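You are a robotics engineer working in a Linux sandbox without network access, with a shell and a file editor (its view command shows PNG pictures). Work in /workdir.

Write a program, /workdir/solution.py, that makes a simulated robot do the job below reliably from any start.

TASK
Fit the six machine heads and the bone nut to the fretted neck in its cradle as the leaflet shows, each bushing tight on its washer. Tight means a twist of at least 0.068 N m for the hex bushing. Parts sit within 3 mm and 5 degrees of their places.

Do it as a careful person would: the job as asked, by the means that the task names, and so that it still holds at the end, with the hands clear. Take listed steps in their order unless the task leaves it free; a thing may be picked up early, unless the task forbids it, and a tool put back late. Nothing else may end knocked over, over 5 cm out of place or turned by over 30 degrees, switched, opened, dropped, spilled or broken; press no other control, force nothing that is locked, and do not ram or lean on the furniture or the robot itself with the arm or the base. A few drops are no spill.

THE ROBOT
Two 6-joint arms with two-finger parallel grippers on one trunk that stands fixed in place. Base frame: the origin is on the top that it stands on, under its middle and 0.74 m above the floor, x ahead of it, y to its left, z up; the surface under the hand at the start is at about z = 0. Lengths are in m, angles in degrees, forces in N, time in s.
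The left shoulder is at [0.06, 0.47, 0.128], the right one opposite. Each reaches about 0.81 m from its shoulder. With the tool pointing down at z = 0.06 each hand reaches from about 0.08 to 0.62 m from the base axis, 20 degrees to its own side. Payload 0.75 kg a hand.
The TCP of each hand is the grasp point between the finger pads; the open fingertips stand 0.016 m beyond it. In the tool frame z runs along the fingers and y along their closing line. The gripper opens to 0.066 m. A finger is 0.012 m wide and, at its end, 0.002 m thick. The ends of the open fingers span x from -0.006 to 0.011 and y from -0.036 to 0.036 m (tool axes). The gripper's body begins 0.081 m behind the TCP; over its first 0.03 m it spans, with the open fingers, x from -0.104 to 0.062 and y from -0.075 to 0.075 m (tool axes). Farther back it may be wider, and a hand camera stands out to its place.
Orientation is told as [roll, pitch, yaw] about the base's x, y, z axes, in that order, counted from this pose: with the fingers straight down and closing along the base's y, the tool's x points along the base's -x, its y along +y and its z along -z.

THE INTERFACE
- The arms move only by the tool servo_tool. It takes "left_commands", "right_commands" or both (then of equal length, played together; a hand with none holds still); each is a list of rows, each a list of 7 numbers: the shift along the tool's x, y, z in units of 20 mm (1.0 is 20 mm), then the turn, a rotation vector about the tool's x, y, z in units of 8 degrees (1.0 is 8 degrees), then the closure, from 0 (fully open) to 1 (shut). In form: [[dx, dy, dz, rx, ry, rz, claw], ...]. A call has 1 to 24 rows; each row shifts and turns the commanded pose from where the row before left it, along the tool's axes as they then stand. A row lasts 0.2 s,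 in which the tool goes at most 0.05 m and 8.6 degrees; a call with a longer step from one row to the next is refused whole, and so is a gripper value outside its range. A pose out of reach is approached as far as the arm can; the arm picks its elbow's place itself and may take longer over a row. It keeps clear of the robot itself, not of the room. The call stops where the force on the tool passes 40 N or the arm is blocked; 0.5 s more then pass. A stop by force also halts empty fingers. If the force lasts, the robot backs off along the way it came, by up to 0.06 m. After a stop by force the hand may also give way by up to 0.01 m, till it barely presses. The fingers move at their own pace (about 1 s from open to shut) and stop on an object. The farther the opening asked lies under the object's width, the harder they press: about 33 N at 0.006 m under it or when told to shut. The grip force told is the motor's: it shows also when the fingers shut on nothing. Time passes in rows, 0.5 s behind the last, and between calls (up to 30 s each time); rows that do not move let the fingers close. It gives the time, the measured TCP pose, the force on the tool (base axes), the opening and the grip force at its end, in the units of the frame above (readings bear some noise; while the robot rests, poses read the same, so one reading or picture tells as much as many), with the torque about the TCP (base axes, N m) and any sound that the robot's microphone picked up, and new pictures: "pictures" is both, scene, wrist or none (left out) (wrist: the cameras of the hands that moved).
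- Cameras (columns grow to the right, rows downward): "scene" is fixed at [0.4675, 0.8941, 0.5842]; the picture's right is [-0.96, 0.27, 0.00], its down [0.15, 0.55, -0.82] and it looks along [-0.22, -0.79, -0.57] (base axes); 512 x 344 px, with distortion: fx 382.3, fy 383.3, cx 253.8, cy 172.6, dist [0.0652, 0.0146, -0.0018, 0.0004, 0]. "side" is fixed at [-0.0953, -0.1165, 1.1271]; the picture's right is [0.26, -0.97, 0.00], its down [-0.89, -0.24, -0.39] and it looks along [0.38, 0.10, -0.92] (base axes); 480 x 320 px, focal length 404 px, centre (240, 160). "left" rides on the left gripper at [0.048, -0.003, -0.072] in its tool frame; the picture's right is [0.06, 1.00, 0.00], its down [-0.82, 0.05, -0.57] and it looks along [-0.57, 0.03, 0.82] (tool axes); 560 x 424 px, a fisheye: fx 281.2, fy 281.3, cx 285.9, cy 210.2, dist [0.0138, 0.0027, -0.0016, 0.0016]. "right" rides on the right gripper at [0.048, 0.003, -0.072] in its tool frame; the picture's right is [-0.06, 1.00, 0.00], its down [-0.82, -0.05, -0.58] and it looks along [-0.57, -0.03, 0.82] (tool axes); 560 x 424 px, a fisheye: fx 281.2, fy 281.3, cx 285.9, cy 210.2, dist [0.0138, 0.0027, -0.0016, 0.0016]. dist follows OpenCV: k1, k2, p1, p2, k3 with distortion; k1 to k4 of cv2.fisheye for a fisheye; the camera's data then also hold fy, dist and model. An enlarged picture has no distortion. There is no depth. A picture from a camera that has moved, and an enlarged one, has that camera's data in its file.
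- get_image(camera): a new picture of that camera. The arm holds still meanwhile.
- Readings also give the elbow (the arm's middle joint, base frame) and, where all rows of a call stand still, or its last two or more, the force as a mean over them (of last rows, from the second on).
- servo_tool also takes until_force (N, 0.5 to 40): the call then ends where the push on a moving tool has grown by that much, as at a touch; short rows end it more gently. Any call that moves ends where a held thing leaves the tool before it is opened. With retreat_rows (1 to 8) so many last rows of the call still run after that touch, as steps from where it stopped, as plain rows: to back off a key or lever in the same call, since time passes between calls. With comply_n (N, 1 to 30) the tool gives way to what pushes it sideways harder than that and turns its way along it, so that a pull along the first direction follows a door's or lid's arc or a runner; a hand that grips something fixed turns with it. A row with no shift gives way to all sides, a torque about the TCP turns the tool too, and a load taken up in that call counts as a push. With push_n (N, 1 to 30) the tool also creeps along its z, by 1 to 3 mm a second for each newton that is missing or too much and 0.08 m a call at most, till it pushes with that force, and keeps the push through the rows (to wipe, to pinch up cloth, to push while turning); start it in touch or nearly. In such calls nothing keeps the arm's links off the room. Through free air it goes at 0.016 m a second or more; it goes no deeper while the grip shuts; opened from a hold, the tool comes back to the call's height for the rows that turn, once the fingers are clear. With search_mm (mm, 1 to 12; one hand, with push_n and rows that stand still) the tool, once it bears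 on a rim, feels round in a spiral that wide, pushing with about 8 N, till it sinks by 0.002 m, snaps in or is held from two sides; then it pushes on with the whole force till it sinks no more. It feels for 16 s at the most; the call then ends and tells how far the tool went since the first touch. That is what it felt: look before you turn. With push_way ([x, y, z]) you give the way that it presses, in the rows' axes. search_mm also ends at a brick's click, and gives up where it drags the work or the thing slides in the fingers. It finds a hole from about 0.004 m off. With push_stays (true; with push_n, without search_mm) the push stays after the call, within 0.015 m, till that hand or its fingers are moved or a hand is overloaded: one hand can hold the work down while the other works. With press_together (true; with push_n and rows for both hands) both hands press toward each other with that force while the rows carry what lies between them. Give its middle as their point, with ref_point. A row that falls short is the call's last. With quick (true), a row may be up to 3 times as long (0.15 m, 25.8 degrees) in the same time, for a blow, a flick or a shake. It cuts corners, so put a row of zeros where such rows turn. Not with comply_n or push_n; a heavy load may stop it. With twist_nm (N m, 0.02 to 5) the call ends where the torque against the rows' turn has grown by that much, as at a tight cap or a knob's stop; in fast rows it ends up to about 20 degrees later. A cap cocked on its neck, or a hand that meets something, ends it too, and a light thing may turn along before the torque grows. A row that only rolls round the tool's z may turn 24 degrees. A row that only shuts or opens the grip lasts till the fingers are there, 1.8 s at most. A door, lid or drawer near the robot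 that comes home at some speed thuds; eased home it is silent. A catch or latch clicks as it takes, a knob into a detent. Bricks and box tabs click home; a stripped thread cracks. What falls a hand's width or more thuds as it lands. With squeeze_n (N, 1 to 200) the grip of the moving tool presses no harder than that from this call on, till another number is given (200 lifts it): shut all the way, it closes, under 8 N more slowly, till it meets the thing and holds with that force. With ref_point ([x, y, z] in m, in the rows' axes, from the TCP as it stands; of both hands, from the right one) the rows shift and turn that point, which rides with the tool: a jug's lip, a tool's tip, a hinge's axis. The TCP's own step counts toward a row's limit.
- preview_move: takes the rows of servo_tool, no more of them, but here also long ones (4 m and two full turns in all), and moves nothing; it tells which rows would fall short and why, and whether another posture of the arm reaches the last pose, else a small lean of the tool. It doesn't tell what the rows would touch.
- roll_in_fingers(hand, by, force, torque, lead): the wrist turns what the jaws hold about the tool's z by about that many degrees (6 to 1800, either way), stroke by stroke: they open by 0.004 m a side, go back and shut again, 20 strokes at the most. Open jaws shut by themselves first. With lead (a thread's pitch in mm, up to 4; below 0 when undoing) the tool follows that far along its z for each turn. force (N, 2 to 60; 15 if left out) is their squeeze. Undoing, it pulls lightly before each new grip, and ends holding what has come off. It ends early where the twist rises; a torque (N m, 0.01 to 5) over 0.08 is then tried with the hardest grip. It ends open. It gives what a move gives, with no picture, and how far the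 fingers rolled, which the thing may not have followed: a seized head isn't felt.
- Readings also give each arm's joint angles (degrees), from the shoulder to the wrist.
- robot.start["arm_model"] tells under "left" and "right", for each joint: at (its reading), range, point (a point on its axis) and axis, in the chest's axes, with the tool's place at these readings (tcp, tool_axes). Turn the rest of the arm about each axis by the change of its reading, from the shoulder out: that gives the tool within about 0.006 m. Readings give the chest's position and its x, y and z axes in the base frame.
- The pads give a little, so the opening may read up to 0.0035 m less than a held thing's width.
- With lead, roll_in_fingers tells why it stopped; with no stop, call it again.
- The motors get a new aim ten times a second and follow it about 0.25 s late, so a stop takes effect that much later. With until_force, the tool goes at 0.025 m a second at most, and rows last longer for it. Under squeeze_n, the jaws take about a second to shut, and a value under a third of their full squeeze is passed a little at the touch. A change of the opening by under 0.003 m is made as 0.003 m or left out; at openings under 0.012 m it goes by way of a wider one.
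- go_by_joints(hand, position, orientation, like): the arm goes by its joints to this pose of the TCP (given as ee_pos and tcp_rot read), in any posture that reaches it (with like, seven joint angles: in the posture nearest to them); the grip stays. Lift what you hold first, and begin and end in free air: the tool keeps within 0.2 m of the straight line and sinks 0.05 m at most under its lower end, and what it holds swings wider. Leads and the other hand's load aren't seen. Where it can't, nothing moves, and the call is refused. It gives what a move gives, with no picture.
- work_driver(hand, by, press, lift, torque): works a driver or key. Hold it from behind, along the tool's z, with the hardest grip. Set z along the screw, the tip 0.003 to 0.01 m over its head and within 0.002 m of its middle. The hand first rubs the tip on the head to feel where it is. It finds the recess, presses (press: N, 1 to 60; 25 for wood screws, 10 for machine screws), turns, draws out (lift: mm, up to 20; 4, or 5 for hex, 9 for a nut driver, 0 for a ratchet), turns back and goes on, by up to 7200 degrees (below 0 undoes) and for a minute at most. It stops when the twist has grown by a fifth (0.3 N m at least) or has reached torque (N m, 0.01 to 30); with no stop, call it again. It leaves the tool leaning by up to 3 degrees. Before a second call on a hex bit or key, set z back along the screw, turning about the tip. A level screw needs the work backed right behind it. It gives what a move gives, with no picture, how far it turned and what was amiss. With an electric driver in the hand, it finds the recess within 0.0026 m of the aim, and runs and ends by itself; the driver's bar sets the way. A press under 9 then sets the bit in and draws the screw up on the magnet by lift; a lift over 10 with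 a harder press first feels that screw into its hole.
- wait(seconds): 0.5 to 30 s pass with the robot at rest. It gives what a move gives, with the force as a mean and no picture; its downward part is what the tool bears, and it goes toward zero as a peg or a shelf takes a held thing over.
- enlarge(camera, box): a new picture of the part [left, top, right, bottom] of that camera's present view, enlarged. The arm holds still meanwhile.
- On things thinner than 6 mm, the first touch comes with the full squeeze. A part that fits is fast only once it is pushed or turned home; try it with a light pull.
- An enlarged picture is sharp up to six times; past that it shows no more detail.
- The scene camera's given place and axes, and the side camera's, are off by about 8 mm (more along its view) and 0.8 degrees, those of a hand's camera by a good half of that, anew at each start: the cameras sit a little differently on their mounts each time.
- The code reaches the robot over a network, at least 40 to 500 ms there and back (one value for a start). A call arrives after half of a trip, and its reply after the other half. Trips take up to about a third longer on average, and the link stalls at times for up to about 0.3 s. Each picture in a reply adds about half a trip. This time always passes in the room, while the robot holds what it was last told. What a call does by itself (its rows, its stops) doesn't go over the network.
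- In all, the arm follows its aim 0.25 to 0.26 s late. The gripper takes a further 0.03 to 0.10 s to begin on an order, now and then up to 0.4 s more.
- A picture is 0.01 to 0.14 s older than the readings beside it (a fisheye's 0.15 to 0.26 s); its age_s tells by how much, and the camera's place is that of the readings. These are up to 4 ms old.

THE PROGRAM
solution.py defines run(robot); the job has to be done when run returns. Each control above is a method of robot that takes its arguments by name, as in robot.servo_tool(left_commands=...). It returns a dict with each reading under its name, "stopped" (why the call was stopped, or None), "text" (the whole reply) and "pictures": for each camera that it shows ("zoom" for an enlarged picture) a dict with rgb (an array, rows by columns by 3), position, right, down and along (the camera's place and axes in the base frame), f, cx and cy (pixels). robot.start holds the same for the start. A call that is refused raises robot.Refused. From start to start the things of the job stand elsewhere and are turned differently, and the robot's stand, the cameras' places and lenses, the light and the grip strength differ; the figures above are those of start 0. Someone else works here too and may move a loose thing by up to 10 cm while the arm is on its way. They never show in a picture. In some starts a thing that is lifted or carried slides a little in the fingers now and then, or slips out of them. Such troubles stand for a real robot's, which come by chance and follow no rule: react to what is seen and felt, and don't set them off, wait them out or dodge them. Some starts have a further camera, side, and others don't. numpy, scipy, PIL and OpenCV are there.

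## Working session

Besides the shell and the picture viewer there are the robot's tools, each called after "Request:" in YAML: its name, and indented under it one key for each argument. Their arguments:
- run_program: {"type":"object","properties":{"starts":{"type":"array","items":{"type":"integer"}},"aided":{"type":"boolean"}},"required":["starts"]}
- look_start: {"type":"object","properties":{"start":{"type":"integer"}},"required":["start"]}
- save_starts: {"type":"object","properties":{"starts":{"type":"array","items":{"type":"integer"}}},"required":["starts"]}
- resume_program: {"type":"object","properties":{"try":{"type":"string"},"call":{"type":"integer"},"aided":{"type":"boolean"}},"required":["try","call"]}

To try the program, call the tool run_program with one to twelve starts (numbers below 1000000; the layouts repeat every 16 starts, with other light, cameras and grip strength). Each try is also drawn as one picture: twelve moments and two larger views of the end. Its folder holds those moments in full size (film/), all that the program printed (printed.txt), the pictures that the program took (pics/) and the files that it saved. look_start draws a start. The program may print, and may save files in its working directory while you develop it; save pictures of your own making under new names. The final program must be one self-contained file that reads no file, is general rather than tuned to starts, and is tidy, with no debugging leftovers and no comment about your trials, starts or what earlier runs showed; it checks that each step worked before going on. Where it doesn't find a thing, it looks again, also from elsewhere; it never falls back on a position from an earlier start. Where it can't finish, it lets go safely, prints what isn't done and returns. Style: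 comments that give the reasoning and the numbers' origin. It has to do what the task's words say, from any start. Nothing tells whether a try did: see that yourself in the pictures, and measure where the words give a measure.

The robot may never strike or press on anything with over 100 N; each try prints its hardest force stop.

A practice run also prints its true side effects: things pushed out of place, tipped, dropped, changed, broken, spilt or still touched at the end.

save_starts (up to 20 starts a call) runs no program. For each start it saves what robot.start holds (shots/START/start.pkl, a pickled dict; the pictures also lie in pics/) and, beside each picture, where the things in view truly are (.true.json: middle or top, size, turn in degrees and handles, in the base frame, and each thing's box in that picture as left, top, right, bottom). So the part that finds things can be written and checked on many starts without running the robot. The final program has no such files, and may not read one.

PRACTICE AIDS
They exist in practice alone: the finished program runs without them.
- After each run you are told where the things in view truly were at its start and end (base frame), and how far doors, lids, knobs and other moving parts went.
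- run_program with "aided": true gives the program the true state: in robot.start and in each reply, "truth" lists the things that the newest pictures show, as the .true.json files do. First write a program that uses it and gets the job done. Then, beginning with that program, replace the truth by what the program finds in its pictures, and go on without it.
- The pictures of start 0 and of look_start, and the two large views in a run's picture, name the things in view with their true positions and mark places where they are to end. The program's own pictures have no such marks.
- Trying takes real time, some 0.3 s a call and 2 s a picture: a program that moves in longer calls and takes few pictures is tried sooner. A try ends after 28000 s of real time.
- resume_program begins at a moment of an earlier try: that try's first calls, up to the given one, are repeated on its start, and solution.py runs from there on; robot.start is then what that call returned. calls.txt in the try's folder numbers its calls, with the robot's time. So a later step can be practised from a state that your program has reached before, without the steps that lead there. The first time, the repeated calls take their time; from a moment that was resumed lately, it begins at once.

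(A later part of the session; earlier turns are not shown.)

```bash
cd /workdir && cat dev/c_arm.py
```

```text
# ---------------------------------------------------------------- the arms

OPEN = 66.0  # the gripper's widest opening
ELBOW_LEAD = np.degrees(np.arctan2(60, 300))  # the elbow stands 60 mm ahead of the upper arm's 300 mm line
# The joints' ranges with some degrees to spare. The wrist only bends down, and keeps off its straight, singular pose.
# So does the elbow, whose friction would read as over 40 N there; folded past 152 degrees, it takes the hand into the arm's foot.
LOWEST = np.array([-170.0, -95, 26, -130, 14, -168])
HIGHEST = np.array([170.0, 66, 152, 130, 122, 168])
STALL = 5.5  # friction holds the shoulder back by up to 4 mm more than its slack; beyond this, something is in the way
STILL = np.zeros(6)


class Arm:
    """One arm. Its joints are waist, shoulder, elbow, forearm roll, wrist bend and tool roll, in degrees."""

    def __init__(self, robot, side):
        self.robot, self.side = robot, side
        model = robot.start["arm_model"][side]
        points = 1000 * np.array(model["point"])
        self.shoulder = points[1] + 1000 * np.array(robot.start["chest position"])
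        self.upper, self.fore, self.hand = (np.linalg.norm(a - b) for a, b in (
            (points[3], points[1]), (points[5], points[3]), (1000 * np.array(model["tcp"]), points[5])))
        self.offsets = np.zeros(6)  # true joint angles less the read ones
        self.other = None  # the other arm, which creeps by some mm while this one works
        self.note(robot.start)
        self.lens = View(robot.start["pictures"][side])
        self.eye = inverse(self.read) @ self.lens.told  # the camera in the tool's frame
        self.aim = self.joints.copy()  # where the command is believed to stand
        self.sides = np.zeros(6)  # the way that each joint went last
        self.claw = max(0.0, 1 - self.opening / OPEN)

    def note(self, reply):
        self.reply = reply
        axes = Rotation.from_euler("xyz", reply[self.side + "_tcp_rot"], degrees=True).as_matrix() @ DOWN
        self.read = pose(1000 * np.array(reply[self.side + "_ee_pos"]), axes)
        self.joints = self.angles(self.read)
        self.opening = 1000 * reply[self.side + "_grip_width"]
        self.force = np.array(reply[self.side + "_ft_force"])

    def links(self, joints):
        """The tool's pose, and each joint's axis and a point on it."""
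        waist = turn(Z, joints[0])
        elbow = self.shoulder + self.upper * waist @ turn(Y, joints[1] + ELBOW_LEAD)[:, 2]
        forearm = waist @ turn(Y, joints[1] + joints[2])
        wrist = elbow + self.fore * forearm[:, 2]
        rolled = forearm @ turn(Z, joints[3])
        tool = rolled @ turn(Y, joints[4]) @ turn(Z, joints[5])
        axes = np.array([Z, waist[:, 1], waist[:, 1], forearm[:, 2], rolled[:, 1], tool[:, 2]])
        return pose(wrist + self.hand * tool[:, 2], tool), axes, np.array([self.shoulder] * 2 + [elbow] + [wrist] * 3)

    def forward(self, joints):
        return self.links(joints)[0]

    def rates(self, joints, point):
        """The shift of a point of the hand and the hand's turn (radians) for one degree of each joint."""
        _, axes, points = self.links(joints)
        return np.radians(np.vstack([np.cross(axes, point - points).T, axes.T]))

    def angles(self, tool):
        """The joints for a pose of the tool; beyond its reach the elbow comes out straight, below its range."""
        wrist = tool[:3, 3] - self.hand * tool[:3, 2] - self.shoulder
        waist = heading(wrist)
        bend = np.arccos(np.clip((wrist @ wrist - self.upper ** 2 - self.fore ** 2) / (2 * self.upper * self.fore), -1, 1))
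        upper = np.arctan2(np.hypot(*wrist[:2]), wrist[2]) - np.arctan2(self.fore * np.sin(bend), self.upper + self.fore * np.cos(bend))
        rest = (turn(Z, waist) @ turn(Y, np.degrees(upper + bend))).T @ tool[:3, :3]
        elbow = np.degrees(bend) + ELBOW_LEAD if bend > 0 else 0.0
        return np.array([waist, np.degrees(upper) - ELBOW_LEAD, elbow, heading(rest[:2, 2]),
                         np.degrees(np.arccos(np.clip(rest[2, 2], -1, 1))), heading([-rest[2, 0], rest[2, 1]])])

    def slack(self, joints):
        """How many degrees friction makes each joint trail its command (measured); the shoulder's grows with its load."""
        reach = np.linalg.norm((self.forward(joints)[:3, 3] - self.shoulder)[:2])
        return np.array([0.15, np.interp(reach, (200, 380), (0.5, 0.8)), 0.43, 0.24, 0.29, 0.12])

    @property
    def tool(self):
        return self.forward(self.joints + self.offsets)

    def joints_for(self, tool):
        return self.angles(tool) - self.offsets

    def reaches(self, tool):
        joints = self.joints_for(tool)
        return bool(np.all((joints >= LOWEST) & (joints <= HIGHEST)))

    def drawn_in(self, tool):
        """The pose itself or, where the arm cannot stretch that far, the nearest one toward the shoulder."""
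        inward = unit((self.shoulder - tool[:3, 3]) * [1, 1, 0])
        for distance in range(0, 200, 2):
            if np.all((self.joints_for(shifted(tool, inward * distance)) - [LOWEST, HIGHEST])[[0, 1, 1], [2, 1, 4]] * [-1, 1, 1] < 1):
                return shifted(tool, inward * distance)
        return tool

    def call(self, rows, **options):
        """Plays rows of six numbers with the present claw, and tells why they stopped, if they did."""
        commands = {self.side + "_commands": [[*map(float, row), self.claw] for row in rows]}
        try:
            self.note(self.robot.servo_tool(**commands, **options))
            self.other.note(self.reply)
            stop = self.reply["stopped"]
        except self.robot.Refused as refusal:
            stop = "refused: %s" % refusal
        if stop or "push_n" in options:
            self.aim, self.sides = self.joints.copy(), np.zeros(6)
        return stop

    def send(self, path, rest=0, **options):
        """Leads the command through a list of joint angles, a row each, and then rests for some rows."""
        frames = [self.forward(joints) for joints in [self.aim, *path]]
        steps = [inverse(a) @ b for a, b in zip(frames, frames[1:])]
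        rows = [np.r_[step[:3, 3] / 20, np.degrees(turn_vector(step[:3, :3])) / 8] for step in steps] + [STILL] * rest
        for first in range(0, len(rows), 24):
            stop = self.call(rows[first:first + 24], **options)
            if stop:
                return stop
        self.aim = np.array([self.aim, *path][-1])
        return None

    def follow(self, tools, step=45.0, **options):
        """Moves the joints through poses of the tool in rows of step mm at most, leading each joint by its slack."""
        before, last, path, aim = self.joints, self.joints, [], self.aim
        for goal in (self.joints_for(self.drawn_in(tool)) for tool in tools):
            self.sides = np.where(np.abs(goal - last) > 0.15, np.sign(goal - last), self.sides)
            lead = goal + self.slack(goal) * self.sides
            count = 1
            while True:
                part = np.linspace(aim, lead, count + 1)
                frames = [self.forward(joints) for joints in part]
                excess = max(np.max(np.divide(gap(a, b), (step, 8.3))) for a, b in zip(frames, frames[1:]))
                if excess <= 1:
                    break
                count = max(count + 1, int(count * excess))
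            path += list(part[1:])
            last, aim = goal, lead
        stop = self.send(path, **options)
        if not stop:
            # Rows are relative, so errors in the belief would add up; but a joint that ran trails by just its slack.
            slack = self.slack(self.joints)
            lead = np.clip(self.aim - self.joints, -slack - 0.2, slack + 0.2)  # and no joint by much more
            self.aim = self.joints + np.where(np.abs(self.joints - before) > 2, slack * self.sides, lead)
        return stop

    def steer(self, point, goal, wide):
        """The turns of the first three joints that take a point of the hand to a goal, and the shoulder's mm a degree.

        The waist and the elbow are left alone where the shoulder would swing the point past the goal within wide mm.
        """
        here = apply(self.tool, point)
        rates = self.rates(self.joints + self.offsets, here)[:3, :3]
        lever, change = np.linalg.norm(rates[:, 1]), np.linalg.solve(rates, goal - here)
        change[np.abs(change) * np.linalg.norm(np.cross(rates.T, rates[:, 1] / lever), axis=1) <= wide] = 0
        change[1] = (goal - here - rates @ change) @ rates[:, 1] / lever ** 2
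        return change, lever

    def nudge(self, change):
        """Turns the first three joints a little.

        A joint that is left at the edge of its slack slips on by chance, so all but the shoulder end in the middle of it.
        """
        change, slack = np.r_[np.clip(change, -2, 2), 0, 0, 0], 0.8 * self.slack(self.joints)
        rest = np.array([0, np.sign(change[1]) or self.sides[1], 0, 0, 0, 0])
        sides = np.where(change, np.sign(change), rest)
        lead, self.sides = self.aim + change + slack * (sides - self.sides), rest
        return self.send([lead] if np.all(sides == rest) else [lead, lead, lead + slack * (rest - sides)])

    def settle(self, point, goal, wide, high, over=0.0, tries=8):
        """Brings a point of the hand within wide and high mm of the goal, or of the place over mm before it on the
        shoulder's arc. Each try lands about 0.5 mm off, by chance. It gives up where something bars the way down."""
        lead = 0.0
        for attempt in range(tries):
            ease, height = 1 + 0.08 * attempt, apply(self.tool, point)[2]
            change, lever = self.steer(point, goal, wide * ease)
            change[1] -= over / lever
            change[1] *= abs(change[1]) * lever > high * ease
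            if not change.any() or lead > STALL:
                return None
            stop = self.nudge(0.8 * change)
            if stop:
                return stop
            lead = max(0.0, lead + 0.8 * change[1] * lever - height + apply(self.tool, point)[2]) * (change[1] >= 0)

    def roll(self, degrees, **options):
        """Turns the last joint alone, clockwise as the hand sees it; such a row may turn 24 degrees."""
        count = 1 + int(abs(degrees) / 24)
        self.aim[5] += degrees
        return self.call([[0, 0, 0, 0, 0, degrees / count / 8]] * count, **options)

    def twist(self):
        """The torque in N m with which the hand turns something clockwise."""
        return -np.dot(self.reply[self.side + "_ft_torque"], self.read[:3, 2])

    def ease_down(self):
        """Takes up the slack of a shoulder that went up last; it would creep on upward, and make a push slide sideways."""
        return self.nudge([0, 0.01, 0]) if self.sides[1] < 0 else None

    def push(self, force, drag=(0, 0, 0)):
        """Presses straight down for a moment, and then drags what it presses on by a shift."""
        rows = [STILL] * 4 + [np.r_[np.dot(drag, self.tool[:3, :3]) / 20 / 4, 0, 0, 0]] * 4 * bool(np.any(drag))
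        return self.ease_down() or self.call(rows, push_n=force, push_way=(-self.tool[2, :3]).tolist())

    def over(self, tool, point, height):
        """The pose with a point of the hand that much higher and the wrist's joints the same."""
        joints, goal = self.angles(tool), apply(tool, point) + Z * height
        for _ in range(3):
            here = apply(self.forward(joints), point)
            joints[:3] += np.linalg.solve(self.rates(joints, here)[:3, :3], goal - here)
        return self.forward(joints)

    def set_opening(self, width, squeeze=200):
        self.claw = float(np.clip(1 - width / OPEN, 0, 1))
        self.call([STILL], squeeze_n=squeeze)

    def screens(self):
        """The fingers, as far as they stand in the camera's way."""
        return [solid.moved(self.tool) for solid in finger_solids(self.opening, 85)]

    def look(self, point=None, radius=None):
        """The whole picture of this hand's camera, or an enlarged one of the ball about a point."""
        self.lens.frame = self.tool @ self.eye
        if point is None:
            return View(self.robot.get_image(camera=self.side)["pictures"][self.side], self.lens.frame)
        half = np.clip(radius / np.linalg.norm(point - self.lens.frame[:3, 3]) * self.lens.focal[0], 30, 150)
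        middle = np.clip(self.lens.project(point), half, self.lens.size - half)
        box = [int(corner) for corner in np.r_[middle - half, middle + half]]
        return View(self.robot.enlarge(camera=self.side, box=box)["pictures"]["zoom"], self.lens.frame)

    def viewpoint(self, point, distance, yaw, lean=0.0, off=15.0):
        """The tool's pose in which the camera sees the point from that far, off degrees ahead of the fingers' way."""
        axes = tool_axes(yaw, lean)
        return pose(point - axes @ (distance * turn(Y, -off)[:, 2] + self.eye[:3, 3]), axes)
```

```bash
cd /workdir && cat tmp/t41.py; python3 tmp/t41.py 039_start167 1205 1266; grep -l SOUND runs/03[6-9]*/log.txt | while read f; do echo $f; grep SOUND $f | cut -c1-100; done
```

```text
import sys,pickle,glob,re,numpy as np
np.set_printoptions(precision=1,suppress=True,linewidth=200)
d=glob.glob('runs/'+sys.argv[1])[0]; a,b=map(int,sys.argv[2:4])
R=[]
with open(d+'/replies.pkl','rb') as f:
    while True:
        try: R.append(pickle.load(f))
        except EOFError: break
for r in R:
    if a<=r[0]<=b and 'left_ee_pos' in r[3]:
        k=r[2]; rows=k.get('left_commands',[]); x=r[3]
        print(r[0],'t%.1f'%x['t'],len(rows),'roll %6.1f'%(8*sum(q[5] for q in rows)),'claw %.2f'%rows[-1][6],1000*np.array(x['left_ee_pos']),'F',np.array(x['left_ft_force']),'Tz %.2f'%x['left_ft_torque'][2],'w %.1f g %.0f'%(1000*x['left_grip_width'],x['left_gripper_force']),'q',np.array(x['left_joint angles'])[[1,3,6]],(x['stopped'] or '')[:30])
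1205 t1750.6 3 roll   -0.0 claw 0.67 [319.4  90.2  70.5] F [-2.4  2.5  1.5] Tz 0.04 w 21.5 g 0 q [ 25.1  85.3 116.1] 
1206 t1751.8 1 roll    0.0 claw 1.00 [319.3  90.2  70. ] F [-2.   3.7  1.6] Tz -0.01 w 9.3 g 23 q [ 25.1  85.3 116.1] 
1207 t1756.0 12 roll  284.2 claw 1.00 [316.9  89.4  69.2] F [-2.5  1.   3.2] Tz 0.03 w 9.3 g 23 q [  25.3   85.2 -167.4] 
1208 t1757.0 1 roll    0.0 claw 0.67 [319.1  89.4  69.1] F [ 1.1 -1.5  1.2] Tz -0.01 w 22.3 g 0 q [  25.3   85.2 -167.7] 
1209 t1760.2 13 roll -300.1 claw 0.67 [318.8  89.4  69.3] F [-3.   4.2  0.8] Tz 0.02 w 22.3 g 0 q [ 25.3  85.1 132. ] 
1210 t1761.2 1 roll    0.0 claw 1.00 [318.8  89.4  69.2] F [-1.   2.6  2.4] Tz -0.01 w 9.3 g 23 q [ 25.3  85.1 132.1] 
1211 t1764.4 13 roll  300.1 claw 1.00 [317.1  88.6  68.6] F [-2.2  1.9  0.5] Tz 0.07 w 9.3 g 23 q [  25.4   85.2 -167.6] 
1212 t1765.4 1 roll    0.0 claw 0.67 [318.4  89.8  68.5] F [-2.3  2.   1.1] Tz 0.08 w 22.3 g 0 q [  25.4   85.1 -167.8] 
1213 t1768.6 13 roll -300.1 claw 0.67 [319.3  89.9  67.7] F [-0.4  2.4 -0.5] Tz 0.05 w 22.3 g 0 q [ 25.4  85.3 131.6] 
1214 t1769.5 1 roll    0.0 claw 1.00 [318.9  90.1  67.7] F [-0.1  1.   0.9] Tz -0.01 w 9.3 g 24 q [ 25.4  85.3 131.8] 
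1215 t1773.1 13 roll  299.9 claw 1.00 [317.5  89.1  67.6] F [-1.1 -0.3 -0.3] Tz 0.06 w 9.3 g 23 q [  25.5   85.2 -167.4] 
1216 t1774.1 1 roll    0.0 claw 0.67 [318.   89.5  67.6] F [-0.6  0.8 -0.6] Tz 0.01 w 22.3 g 0 q [  25.5   85.2 -167.7] 
1217 t1777.3 13 roll -300.3 claw 0.67 [319.7  89.3  68.2] F [ 1.1 -2.2  0.8] Tz 0.00 w 22.3 g 0 q [ 25.5  85.2 132.1] 
1218 t1778.5 3 roll    0.0 claw 0.67 [318.1  91.6  64.9] F [-2.1  3.3 -0.9] Tz -0.05 w 22.3 g 0 q [ 25.5  85.8 132.2] 
1219 t1779.8 3 roll   -0.0 claw 0.67 [319.1  89.9  71.5] F [ 4.  -4.8 -2.3] Tz 0.03 w 22.3 g 0 q [ 24.7  85.7 132.2] 
1220 t1780.6 1 roll    0.0 claw 0.67 [318.2  91.6  68.9] F [-3.1  6.4 -1.2] Tz -0.04 w 22.3 g 0 q [ 25.   85.6 132.1] 
1221 t1781.8 3 roll    0.0 claw 0.67 [319.7  89.2  68. ] F [ 0.  -0.3  1.7] Tz 0.00 w 22.3 g 0 q [ 25.4  85.2 132.1] 
1222 t1783.0 3 roll   -0.0 claw 0.67 [318.2  91.4  66.8] F [-0.1  1.  -3.8] Tz -0.01 w 22.3 g 0 q [ 25.4  85.5 132.1] 
1223 t1784.0 1 roll    0.0 claw 1.00 [318.7  90.5  67. ] F [ 3.3 -4.5  0.3] Tz 0.04 w 9.3 g 23 q [ 25.4  85.4 132.1] 
1224 t1784.7 1 roll    0.0 claw 1.00 [318.8  90.6  66.9] F [-2.6  3.9  2.3] Tz 0.00 w 9.3 g 23 q [ 25.4  85.4 132.1] 
1225 t1789.5 13 roll  300.1 claw 1.00 [316.7  89.5  66.2] F [-5.7  8.2  1.6] Tz 0.05 w 9.3 g 23 q [  25.7   85.1 -167.1] 
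1226 t1791.4 1 roll    0.0 claw 0.67 [316.9  89.8  66.2] F [-0.3  0.2  0.5] Tz 0.01 w 22.3 g 0 q [  25.7   85.1 -167.1] 
1227 t1794.5 13 roll -300.0 claw 0.67 [319.2  89.4  65.8] F [ 0.7 -2.1  1.9] Tz 0.00 w 22.3 g 0 q [ 25.7  85.2 131.9] 
1228 t1795.7 3 roll   -0.0 claw 0.67 [318.7  90.5  66.4] F [ 5.2 -8.2 -2. ] Tz 0.02 w 22.3 g 0 q [ 25.4  85.5 132.3] 
1229 t1796.5 1 roll   -0.0 claw 0.67 [318.7  90.5  66.6] F [ 5.  -7.7 -1.5] Tz -0.03 w 22.3 g 0 q [ 25.4  85.6 132.3] 
1230 t1797.7 1 roll    0.0 claw 1.00 [318.5  90.5  66.8] F [ 4.4 -7.2 -0.2] Tz 0.00 w 9.3 g 23 q [ 25.3  85.6 132.3] 
1231 t1798.5 1 roll    0.0 claw 1.00 [318.5  90.5  66.8] F [0.1 0.2 0.3] Tz 0.01 w 9.3 g 23 q [ 25.3  85.6 132.3] 
1232 t1802.9 13 roll  300.3 claw 1.00 [316.8  89.6  66.2] F [-2.8  2.8  0.1] Tz 0.02 w 9.3 g 23 q [  25.5   85.4 -167.5] 
1233 t1804.7 1 roll    0.0 claw 0.67 [317.   89.4  65.8] F [ 3.1 -3.7  0.3] Tz -0.01 w 22.3 g 0 q [  25.5   85.4 -167.6] 
1234 t1807.9 13 roll -300.1 claw 0.67 [318.2  91.3  65.3] F [-2.9  3.8 -0.5] Tz -0.01 w 22.3 g 0 q [ 25.5  85.6 131.4] 
1235 t1809.1 3 roll   -0.0 claw 0.67 [318.7  89.9  68.3] F [ 3.  -5.6 -2.4] Tz 0.05 w 22.3 g 0 q [ 25.2  85.5 131.9] 
1236 t1809.9 1 roll    0.0 claw 0.67 [318.4  90.4  68.4] F [-1.2  1.8  0.3] Tz 0.03 w 22.3 g 0 q [ 25.2  85.4 131.9] 
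1237 t1810.7 1 roll    0.0 claw 0.67 [318.7  90.   68.3] F [ 1.7 -1.2  2.5] Tz -0.02 w 22.3 g 0 q [ 25.2  85.5 131.9] 
1238 t1811.5 1 roll    0.0 claw 0.67 [318.9  89.7  68.1] F [-0.1  0.2  2.3] Tz 0.02 w 22.3 g 0 q [ 25.2  85.5 131.9] 
1239 t1812.3 1 roll    0.0 claw 0.67 [318.1  91.3  64.8] F [-3.   4.1  0.5] Tz 0.05 w 22.3 g 0 q [ 25.7  85.5 131.9] 
1240 t1813.5 1 roll    0.0 claw 1.00 [319.1  91.2  65.1] F [ 1.2 -0.9  4.8] Tz 0.02 w 9.3 g 23 q [ 25.6  85.5 132. ] 
1241 t1818.2 13 roll  300.1 claw 1.00 [317.6  90.2  65.2] F [-2.9  2.1  5.3] Tz 0.02 w 9.3 g 23 q [  25.7   85.4 -167.7] 
1242 t1820.1 1 roll    0.0 claw 0.67 [317.6  89.8  64.7] F [ 2.4 -4.3  0.9] Tz -0.03 w 22.3 g 0 q [  25.7   85.5 -167.7] 
1243 t1823.3 13 roll -300.2 claw 0.67 [318.4  89.7  65.1] F [-1.2 -0.4  0.3] Tz -0.01 w 22.3 g 0 q [ 25.8  85.2 131.8] 
1244 t1824.2 1 roll   -0.0 claw 0.67 [317.6  91.   65.5] F [ 2.6 -5.2 -3.5] Tz 0.01 w 22.3 g 0 q [ 25.7  85.2 132.1] 
1245 t1825.3 3 roll   -0.0 claw 0.67 [318.8  89.5  68.6] F [ 2.3 -4.2 -2.5] Tz 0.02 w 22.3 g 0 q [ 25.4  85.2 132.1] 
1246 t1826.1 1 roll    0.0 claw 0.67 [318.9  89.6  68.3] F [-2.2  2.5  1. ] Tz 0.00 w 22.3 g 0 q [ 25.4  85.2 132.1] 
1247 t1826.9 1 roll    0.0 claw 0.67 [318.9  89.6  67.8] F [-0.8  2.9  0.8] Tz -0.01 w 22.3 g 0 q [ 25.4  85.2 132.1] 
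1248 t1827.7 1 roll    0.0 claw 0.67 [319.1  89.2  67.2] F [-0.9  1.4  2.4] Tz 0.00 w 22.3 g 0 q [ 25.5  85.2 132.1] 
1249 t1828.7 1 roll    0.0 claw 1.00 [318.3  89.4  65. ] F [-2.5  3.3  1. ] Tz -0.02 w 9.3 g 23 q [ 25.8  85.2 132.2] 
1250 t1834.3 13 roll  300.3 claw 1.00 [318.7  88.3  64.8] F [ 0.6 -2.3  2.1] Tz -0.02 w 9.3 g 23 q [  25.9   85.  -167.9] 
1251 t1835.7 1 roll    0.0 claw 0.67 [319.2  87.9  64.8] F [ 3.4 -3.4  1. ] Tz -0.01 w 22.3 g 0 q [  25.9   85.1 -168. ] 
1252 t1839.0 13 roll -300.2 claw 0.67 [319.4  88.8  65. ] F [-0.6  0.8  1.1] Tz 0.01 w 22.3 g 0 q [ 26.   84.8 131.4] 
1253 t1840.3 3 roll   -0.0 claw 0.67 [317.9  91.7  65.7] F [ 3.9 -5.3 -1.2] Tz 0.03 w 22.3 g 0 q [ 25.6  85.5 131.9] 
1254 t1841.5 3 roll   -0.0 claw 0.67 [319.   90.5  66.8] F [ 4.7 -7.5 -1.9] Tz 0.03 w 22.3 g 0 q [ 25.5  85.4 131.9] 
1255 t1842.6 1 roll    0.0 claw 1.00 [318.7  90.5  66.9] F [ 4.4 -6.8 -0.6] Tz -0.03 w 9.3 g 23 q [ 25.4  85.4 131.9] 
1256 t1843.4 1 roll    0.0 claw 1.00 [318.7  90.4  66.9] F [-0.1 -0.7  3.8] Tz 0.01 w 9.3 g 23 q [ 25.4  85.5 131.9] 
1257 t1847.4 13 roll  300.0 claw 1.00 [318.1  90.1  65.6] F [-3.3  4.9  6.9] Tz 0.13 w 9.6 g 23 q [  25.6   85.3 -167.4] 
1258 t1849.2 1 roll    0.0 claw 0.67 [318.1  89.6  65.2] F [ 3.1 -4.3  0.6] Tz -0.01 w 22.3 g 0 q [  25.6   85.4 -167.1] 
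1259 t1852.7 13 roll -299.9 claw 0.67 [318.   90.6  65.2] F [-1.3  1.   0.9] Tz -0.10 w 22.3 g 0 q [ 25.7  85.4 131.5] 
1260 t1853.4 1 roll   -0.0 claw 0.67 [319.1  90.   68.8] F [ 4.  -7.4 -1.8] Tz 0.02 w 22.3 g 0 q [ 25.2  85.4 131.8] 
1261 t1854.2 1 roll    0.0 claw 0.67 [320.2  90.6  68.5] F [0.5 0.8 2.2] Tz 0.00 w 22.3 g 0 q [ 25.2  85.4 131.7] 
1262 t1855.4 3 roll    0.2 claw 0.67 [319.3  90.3  66.3] F [-1.3  2.   1.1] Tz -0.03 w 22.3 g 0 q [ 25.5  85.4 131.7] 
1263 t1856.6 1 roll    0.0 claw 1.00 [318.5  90.6  65.6] F [-0.7  2.8  0.9] Tz 0.01 w 10.4 g 24 q [ 25.6  85.4 131.7] 
1264 t1858.5 13 roll  299.7 claw 1.00 [318.1  90.1  65.2] F [-0.5  1.4 -0.7] Tz 0.04 w 9.6 g 23 q [25.8 85.2 59.3] stopped in row 5 (left hand): 
1265 t1859.3 1 roll    3.0 claw 1.00 [318.1  90.   65.4] F [ 0.5 -0.9  2.5] Tz 0.09 w 9.3 g 23 q [25.8 85.2 57.1] 
1266 t1860.1 1 roll    3.0 claw 1.00 [318.   90.   65.5] F [-1.7  1.3 -0.1] Tz 0.10 w 9.3 g 23 q [25.8 85.2 54. ] 
runs/039_start167/log.txt
[1240 1814] SOUND heard: thud
```

```bash
cd /workdir && sed -n 1228,1244p runs/039_start167/calls.txt | cut -c1-400; cat dev/y_note.py | head -70
```

```text
1228 1795.7 s servo_tool
1229 1796.5 s servo_tool
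1230 1797.7 s servo_tool
1231 1798.5 s servo_tool
1232 1802.9 s servo_tool
1233 1804.7 s servo_tool
1234 1807.9 s servo_tool
1235 1809.1 s servo_tool
1236 1809.9 s servo_tool
1237 1810.7 s servo_tool
1238 1811.5 s servo_tool
1239 1812.3 s servo_tool
1240 1813.5 s servo_tool
1241 1818.2 s servo_tool
1242 1820.1 s servo_tool
1243 1823.3 s servo_tool
1244 1824.2 s servo_tool


import pickle, time
np.set_printoptions(precision=2, suppress=True, linewidth=200)
DEV = {"n": 0, "calls": 0, "t": 0.0}


def note(*words, view=None, items=(), screens=()):
    words = " ".join("%.2f" % w if isinstance(w, (float, np.floating)) else str(w) for w in words)
    tag = ""
    if view is not None:
        DEV["n"] += 1
        tag = " #%d" % DEV["n"]
        im = view.rgb.copy()
        for k, (shape, frame) in enumerate(items):
            for p in Trace(view, shape, frame, screens, 6.0).pixels:
                cv2.circle(im, tuple(np.round(p * 16).astype(int).tolist()), 12, [(255, 0, 0), (0, 80, 255), (255, 0, 255)][k % 3], -1, cv2.LINE_AA, 4)
        cv2.imwrite("n%03d.jpg" % DEV["n"], im[:, :, ::-1])
        with open("views.pkl", "ab") as f:
            pickle.dump((DEV["n"], {**view.__dict__, "rgb": cv2.imencode(".jpg", view.rgb, [1, 97])[1], "blurred": {}, "sloped": {}}, [frame for _, frame in items], [(s.low, s.high) for s in screens]), f)
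    with open("log.txt", "a") as f:
        f.write("[%d %.0f] %s%s\n" % (DEV["calls"], DEV["t"], words, tag))


class Counted:
    def __init__(self, robot):
        self.robot = robot

    def __getattr__(self, name):
        thing = getattr(self.robot, name)
        if name in ("start", "Refused"):
            return thing

        def call(**k):
            DEV["calls"] += 1
            reply = thing(**k)
            DEV["t"] = reply.get("t", DEV["t"])
            with open("replies.pkl", "ab") as f:
                pickle.dump((DEV["calls"], name, k, {a: b for a, b in reply.items() if a not in ("pictures", "text")}, [(a.aim, a.sides) for a in DEV.get("arms", [])]), f)
            if reply.get("truth"):
                DEV["truth"] = reply["truth"]
            if reply.get("stopped"):
                note("STOPPED", name, reply["stopped"])
            for line in reply["text"].split("\n"):
                if "sound" in line.lower() or "hear" in line.lower():
                    note("SOUND", line[:200])
            return reply
        return call


def checkpoint(job, name):
    arms = [{k: v for k, v in arm.__dict__.items() if k not in ("robot", "reply", "lens", "other")} for arm in job.arms]
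    for arm, d in zip(job.arms, arms):
        d["lens"] = {**arm.lens.__dict__, "rgb": None, "blurred": {}, "sloped": {}}
    parts = [{**p.__dict__, "kind": p.kind.name, "setbacks": []} for p in job.bench.parts]
    extra = {k: v for k, v in job.__dict__.items() if k not in ("robot", "bench", "left", "right", "arms", "held", "grip", "holder", "stop")}
    pickle.dump((arms, job.bench.frames, parts, extra), open("cp_%s.pkl" % name, "wb"))
    note("CHECKPOINT", name)


def restore(robot, data):
    arms, frames, parts, extra = pickle.loads(data)
    job = Job.__new__(Job)
    job.robot, job.bench, job.held, job.arms = robot, Bench(), None, []
    job.holder = job.last_seen = job.origin = None; job.sought = True; job.rounds = 0
    job.__dict__.update(extra)
    for d in arms:
        arm = Arm.__new__(Arm)
        arm.__dict__.update(d)
        arm.robot, arm.lens = robot, View.__new__(View)
```

```bash
cd /workdir && awk '/CHECKPOINT 12/{f=1} f' runs/039_start164/log.txt | cut -c1-220 | head -60; python3 tmp/t41.py 039_start164 536 552; cat dev/d_parts.py
```

```text
[537 798] CHECKPOINT 12
[537 798] plan washer [471.67 338.9   16.83] cost 0.00 direct left grip 14
[539 802] see 0.90 321 moved [-0.97  1.48  1.12] [-1.08 -0.53  0.41] #157
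[543 808] descend [-3.5 -4.4  2.9] [-2.2 -1.2  2.4] [-1.4 -1.2  1.8] -> [-0.34 -0.44  0.63] 0.96
[544 810] gripped 10.20 26.70
[546 812] MISHAP the fingers missed the washer
[547 814] plan washer [470.71 340.37  17.95] cost 0.03 direct left grip 91
[549 819] see 0.36 301 moved [ 0.33  0.09 -3.49] [-3.45  2.11 -1.16] #158
[549 819] MISHAP a washer is no longer where it was
[552 826] lookout #159
[554 830] lookout #160
[556 836] lookout #161
[556 836] large strip 0.90 0.99 [480.45 252.47   0.57] -6.41 [(252, 0.99)]
[558 842] see 0.34 68 moved [-2.19  1.82  0.99] [176.72 -30.71   0.17] #162
[559 842] see 0.36 76 moved [-1.62  0.56 -0.05] [178.71 -19.22  -0.71] #163
[560 842] see 0.41 81 moved [-0.95  2.46 -0.07] [-179.16   13.97    0.84] #164
[561 842] see 0.44 85 moved [-1.09  0.97 -0.2 ] [178.4  -19.73  -2.42] #165
[562 842] see 0.48 91 moved [-0.72  0.17 -0.88] [177.55 -27.76  -1.94] #166
[563 842] see 0.54 73 moved [-1.2   0.69  0.29] [-178.12   19.34    0.96] #167
[564 842] see 0.21 64 moved [-1.96  0.39  1.11] [-178.14   23.58   -0.87] #168
[565 842] see 0.17 75 moved [-1.12 -0.5   1.41] [178.5  -21.24   0.64] #169
[566 842] see 0.16 74 moved [-3.49 -1.47  1.55] [-178.98   17.58   -0.1 ] #170
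[567 842] see 0.17 81 moved [-1.2  -1.82  1.35] [-178.68   19.58   -0.12] #171
[568 842] see 0.17 84 moved [-1.12 -0.81  1.53] [178.18 -21.04   0.95] #172
[569 842] see 0.15 66 moved [-0.8   3.73  1.68] [178.4  -23.39   0.29] #173
[571 850] lookout #174
[573 854] lookout #175
[574 854] spot steel [183.55 505.25   6.  ] washer 0.14 26 [179.82 508.44   1.34] -1.00 #176
[575 854] spot steel [455.64 237.52  29.  ] washer 0.40 86 [457.68 236.92  23.57] -1.00 #177
[576 854] spot steel [459.18 269.85  27.  ] washer 0.43 85 [461.92 269.99  19.69] -1.00 #178
[577 854] spot steel [171.62 545.08   6.  ] washer 0.21 25 [166.12 549.25   1.35] -1.00 #179
[579 863] lookout #180
[581 868] lookout #181
[582 868] spot steel [464.31 274.81  29.  ] washer 0.41 47 [463.51 275.48  24.05] -1.00 #182
[583 868] spot steel [468.09 307.44  29.  ] washer 0.42 54 [468.   309.15  24.2 ] -1.00 #183
[584 868] spot steel [471.24 340.07  29.  ] washer 0.44 59 [471.71 342.31  24.03] -1.00 #184
[586 873] lookout #185
[587 873] spot steel [467.02 340.12  26.  ] washer 0.67 125 [469.7  340.98  19.92] 1.00 #186
[588 873] spot steel [240.34 718.09   6.  ] washer 0.40 17 [238.53 723.3   -0.11] 1.00 #187
[589 873] spot steel [691.52 512.91   6.  ] washer 0.23 46 [699.51 521.17   1.84] -1.00 #188
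[591 878] lookout #189
[592 878] spot steel [700.33 508.97   6.  ] washer 0.22 29 [708.43 517.87   1.77] -1.00 #190
[594 882] lookout #191
[596 886] lookout #192
[597 886] spot steel [702.89 514.94   6.  ] washer 0.20 55 [712.78 518.73   1.7 ] -1.00 #193
[599 891] lookout #194
[600 891] spot steel [456.54 236.18  29.  ] washer 0.43 58 [457.44 237.53  24.25] -1.00 #195
[603 900] lookout #196
[604 900] spot steel [149.17 707.51   6.  ] washer 0.13 47 [148.69 712.3    1.35] -1.00 #197
[605 900] spot steel [ 60.39 641.44   6.  ] washer 0.12 46 [ 57.27 642.23   1.56] -1.00 #198
[606 900] spot steel [189.75 635.41   6.  ] washer 0.08 54 [190.92 640.42   1.53] -1.00 #199
[608 908] lookout #200
[610 912] lookout #201
[611 912] spot steel [174.28 507.62   6.  ] washer 0.10 38 [173.25 509.62   1.42] -1.00 #202
[613 916] lookout #203
[614 916] spot steel [177.65 792.32   6.  ] washer 0.12 27 [174.81 796.18   1.5 ] -1.00 #204
[615 916] spot steel [104.44 715.98   6.  ] washer 0.16 24 [101.09 724.02   1.76] -1.00 #205
[616 916] spot steel [103.63 784.56   6.  ] washer 0.15 19 [100.77 785.99   1.26] -1.00 #206
[617 916] spot steel [211.63 619.1    6.  ] washer 0.05 56 [209.7  620.58   1.38] -1.00 #207
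[619 924] lookout #208
538 t802.3 12 roll  -53.6 claw 0.65 [478.  338.8  53.6] F [ 0.5 -0.8  3.3] Tz 0.03 w 22.8 g 0 q [ 20.1  96.9 -52.4] 
540 t804.1 3 roll    0.1 claw 0.65 [470.8 329.3  34.2] F [0.7 0.8 2.5] Tz -0.04 w 22.8 g 0 q [ 22.1  97.8 -51. ] 
541 t805.4 3 roll   -0.7 claw 0.65 [472.2 332.6  33.7] F [-1.1  0.1  2. ] Tz 0.05 w 22.8 g 0 q [ 22.2  97.9 -51.3] 
542 t806.8 3 roll   -0.2 claw 0.65 [473.  332.6  33.1] F [-0.8 -0.2  1.7] Tz 0.00 w 22.8 g 0 q [ 22.4  97.6 -50.9] 
543 t808.1 3 roll   -0.2 claw 0.65 [474.1 333.3  31.9] F [-0.7  0.   2.1] Tz -0.01 w 22.8 g 0 q [ 22.7  97.4 -50.9] 
544 t809.5 1 roll    0.0 claw 1.00 [474.1 333.3  31.8] F [-1.8  0.5  1.1] Tz 0.00 w 10.2 g 27 q [ 22.7  97.4 -50.9] 
545 t810.7 1 roll    0.0 claw 0.65 [474.1 333.3  31.7] F [-2.6  0.4  0.3] Tz 0.03 w 23.2 g 0 q [ 22.7  97.4 -50.9] 
546 t812.2 4 roll   -0.0 claw 0.65 [469.5 330.4  51.8] F [ 0.4  0.1 -5.3] Tz -0.04 w 23.2 g 0 q [ 20.7  96.3 -50.3] 
547 t813.8 4 roll    0.0 claw 0.65 [466.7 326.8  77. ] F [ 0.8  0.2 -5.3] Tz 0.00 w 23.2 g 0 q [ 18.5  94.5 -49.6] 
548 t819.1 21 roll -164.0 claw 0.65 [470.1 338.8  55.5] F [ 7.1 -1.7 -0.1] Tz -0.04 w 23.2 g 0 q [ 18.2  99.6 112.4] 
550 t821.2 4 roll    0.2 claw 0.65 [469.5 338.4  79.9] F [ 1.1 -1.6 -3.4] Tz 0.02 w 23.2 g 0 q [ 16.4  97.2 112.7] 
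551 t826.0 20 roll  127.3 claw 0.00 [410.4 284.8 163.8] F [ 1.6 -0.1  3.9] Tz 0.03 w 65.8 g 0 q [ 4.6 96.9 -2.8] 


# ---------------------------------------------------------------- the shapes, as measured in close-up pictures

TIP = 16.0  # the fingertips stand this far beyond the TCP
PAD = 3.75  # and their middle this far along the tool's x
FINGERTIPS = np.array([PAD, 0, TIP])
NEST_TOP = 27.0
POSTS = [np.array([x, y, 0.0]) for y in (-40, 0, 40) for x in (-20, 20)]  # about the middle of the nest and of the holes


def finger_solids(opening, length):
    """The last mm of the fingers: 10 by 1.5 mm at the tip, wider and thicker farther up."""
    def outline(side, up):
        xs = (PAD - 5 - 0.361 * up, PAD + 5 + 0.19 * up)
        ys = (side * (opening / 2 - 0.12 + 0.106 * up), side * (opening / 2 + 1.37 + 0.476 * up))
        return [[xs[i], ys[k], TIP - up] for i, k in ((0, 0), (1, 0), (1, 1), (0, 1))]
    return [Solid(outline(side, 0), outline(side, length)) for side in (-1, 1)]


def finger_shape(opening):
    solids = finger_solids(opening, 30)
    return Shape(solids).draw([segments(solid.low) for solid in solids])


def block_points(xs, ys, zs, step):
    lines = [np.linspace(low, high, 2 + int((high - low) / step)) for low, high in (xs, ys, zs)]
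    points = np.stack(np.meshgrid(*lines), axis=-1).reshape(-1, 3)
    return points[((points == points.min(0)) | (points == points.max(0))).any(1)]


# The rail, the camera, the gripper's motor and the wrist, each with 5 mm to spare.
HAND_BODY = np.vstack([block_points(*spans, 18) for spans in (
    ((-38, 38), (-80, 80), (-103, -68)), ((33, 67), (-20, 20), (-105, -64)), ((-109, -35), (-31, 31), (-140, -90)),
    ((-40, 40), (-40, 40), (-250, -140)))])


@functools.lru_cache(None)
def hand_points(opening):
    """Points all over the hand at a whole number of mm of opening, closer together toward the fingertips."""
    points = [HAND_BODY]
    for up in (0.01, 2, 4, 7, 10, 14, 19, 25, 32, 40, 50, 61, 72):
        for finger in finger_solids(opening, up):
            low, high = finger.high.min(0), finger.high.max(0) + X * up / 7  # the fingers bulge toward the camera
            points.append(block_points(*zip(low, high), 5 + up / 8))
    return np.unique(np.vstack(points), axis=0)


def head_shape():
    """Origin under the post; the button points along x."""
    shape = Shape().stack([oblong(11, 10, 3.2, 0), oblong(11, 10, 3.2, 9.75), oblong(9.8, 8.8, 2, 11)])
    post = [(4.7, 11), (4.7, 14.3), (3, 16.5), (3, 32.9), (2.25, 35), (3, 37), (3, 38.6), (2, 40)]
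    shape.stack([circle(radius, height) for radius, height in post], drawn=[0, 7])
    shape.stack([oblong(7, 9, 5.2, 2.9, (30, -4)), oblong(7, 9, 5.2, 7, (30, -4)), oblong(6, 8, 4.2, 8, (30, -4))])
    stem = [circle(1.75, x, (-4, 5), 16)[:, [2, 0, 1]] for x in (11, 23)]
    return shape.stack(stem, drawn=[])


def bushing_shape():
    """Origin under the hex, which is 10 mm across its flats; the thread points along -z."""
    shape = Shape().stack([circle(5.77, 0, sides=6), circle(5.77, 4.5, sides=6)])
    shape.stack([circle(3.45, -8.45), circle(3.75, -8.15), circle(3.75, 0)], drawn=[0])
    return shape.draw(segments(circle(3.05, 4.5)))


def washer_shape():
    """Origin in the middle of its underside, which is plain; both edges of its top are chamfered."""
    shape = Shape(blocks=[Solid(circle(7.4, 0), circle(7.1, 0.7))])
    shape.draw([segments(circle(radius, height)) for radius, height in ((7.5, 0.3), (6.58, 1.5), (4.96, 1.5), (4.23, 0.77))], Z)
    return shape.draw([segments(circle(radius, 0)) for radius in (7.5, 4.23)], -Z)


def nest_shape():
    """Origin in the middle of the nest's top, y toward the near end of the cradle."""
    shape = Shape().draw(segments(oblong(39, 66.1, 3.3, 0)))
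    foot = segments(oblong(39, 66.1, 3.3, -13))
    shape.draw(foot, np.cross(foot[:, 1] - foot[:, 0], Z))
    for x, y, _ in POSTS:
        side = np.sign(x)
        groove = y - 4 * side

        def in_groove(pairs):
            return (np.abs(pairs[:, :, 1].mean(1) - groove) < 5) & (side * pairs[:, :, 0].mean(1) > 28)
        shape.hollow([oblong(11.7, 10.75, 2.7, height, (x, y)) for height in (-0.3, -5.4)], in_groove)
        shape.draw([[[31.7 * side, groove + d, -0.4], [39 * side, groove + d, -0.4]] for d in (-3.73, 3.73)])
    return shape.draw(segments([[-51.7, -200, -13.2], [-51.7, 86.8, -13.2], [51.7, 86.8, -13.2], [51.7, -200, -13.2]], False))


def ends_of(rows, height):
    """The outline of a body that is symmetric about y, from (half width, y) pairs."""
    return np.array([[x, y, height] for x, y in rows] + [[-x, y, height] for x, y in rows[::-1] if x], float)


def box(half_x, ys, zs):
    return Solid(*(ends_of([(half_x, y) for y in ys], z) for z in zs))


HEADSTOCK = [(22, -84), (26.9, -72), (35.3, -60), (36.3, 63.2), (22, 74.2), (0, 81)]
HEADSTOCK_TOP, FRETBOARD_TOP = 14.0, 28.15
SLOT = np.array([0, -98.9, 24.1])  # the middle of the nut slot's floor; the slot is 5.67 mm wide
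HEEL = -572.0


def neck_half_width(y):
    return np.interp(y, [HEEL, SLOT[1]], [28, 20.65])


def neck_shape():
    """Origin on the back, amid the six holes; y points to the headstock's tip."""
    top = ends_of(HEADSTOCK, HEADSTOCK_TOP)
    shape = Shape(blocks=[Solid(ends_of(HEADSTOCK[2:], 0), ends_of(HEADSTOCK[2:], HEADSTOCK_TOP - 0.1))])
    shape.draw(segments(top, False)).draw([segments(circle(5.05, HEADSTOCK_TOP, post)) for post in POSTS])
    for near, far in ((-89.85, -96.07), (-101.74, -150)):
        rows = [(neck_half_width(y), y) for y in (far, near)]
        shape.blocks.append(Solid(ends_of(rows, 22.5), ends_of(rows, FRETBOARD_TOP - 0.1)))
        shape.draw(segments(ends_of(rows, FRETBOARD_TOP), far > -100))
    return shape


def fretboard_shape(near, far):
    """The fretboard's edges and frets between two places along the neck; the scale is 648 mm."""
    shape = Shape().draw([[[side * neck_half_width(y), y, FRETBOARD_TOP] for y in (near, far)] for side in (-1, 1)])
    for y in -101.74 - 648 * (1 - 2 ** (-np.arange(1, 22) / 12)):
        if far < y < near:
            shape.draw([[[side * (neck_half_width(y) - 1), y + d, FRETBOARD_TOP + 0.3] for side in (-1, 1)] for d in (-1.08, 1.08)])
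    return shape


def nut_shape():
    """Origin in the middle of its underside, x along it; six string slots cross its top."""
    shape = Shape().stack([oblong(21, 2.49, 0.64, 0.3), oblong(21, 2.49, 0.64, 9.4)])
    return shape.draw([[[x + d, y, 9.95] for y in (-2.3, 2.3)] for x in np.arange(-17.5, 18, 7) for d in (-0.45, 0.45)], Z)


PEGS = [np.array([-19.85, y, 17.0]) for y in np.arange(-85, 86, 34)]  # where the washers rest on the strip
PINS = [peg * [-1, 1, 1] for peg in PEGS]  # the bare row beside them, which has no shoulders
PEG_TOP = 3.7  # over its shoulder
PEG_TOPS = sum((Shape().stack([circle(3.72, 2), circle(2.64, PEG_TOP)], drawn=[1]).moved(pose(peg)) for peg in PEGS), Shape())


def strip_shape():
    return Shape().stack([oblong(38, 105, 1, 0), oblong(38, 105, 1, 8.06)])


def leaflet_shape():
    """Origin under the left end of its lower edge; it leans back along x."""
    return Shape().draw(segments([[0, -424, 4], [0, 0, 4], [147, 0, 266], [147, -424, 266]]))
```

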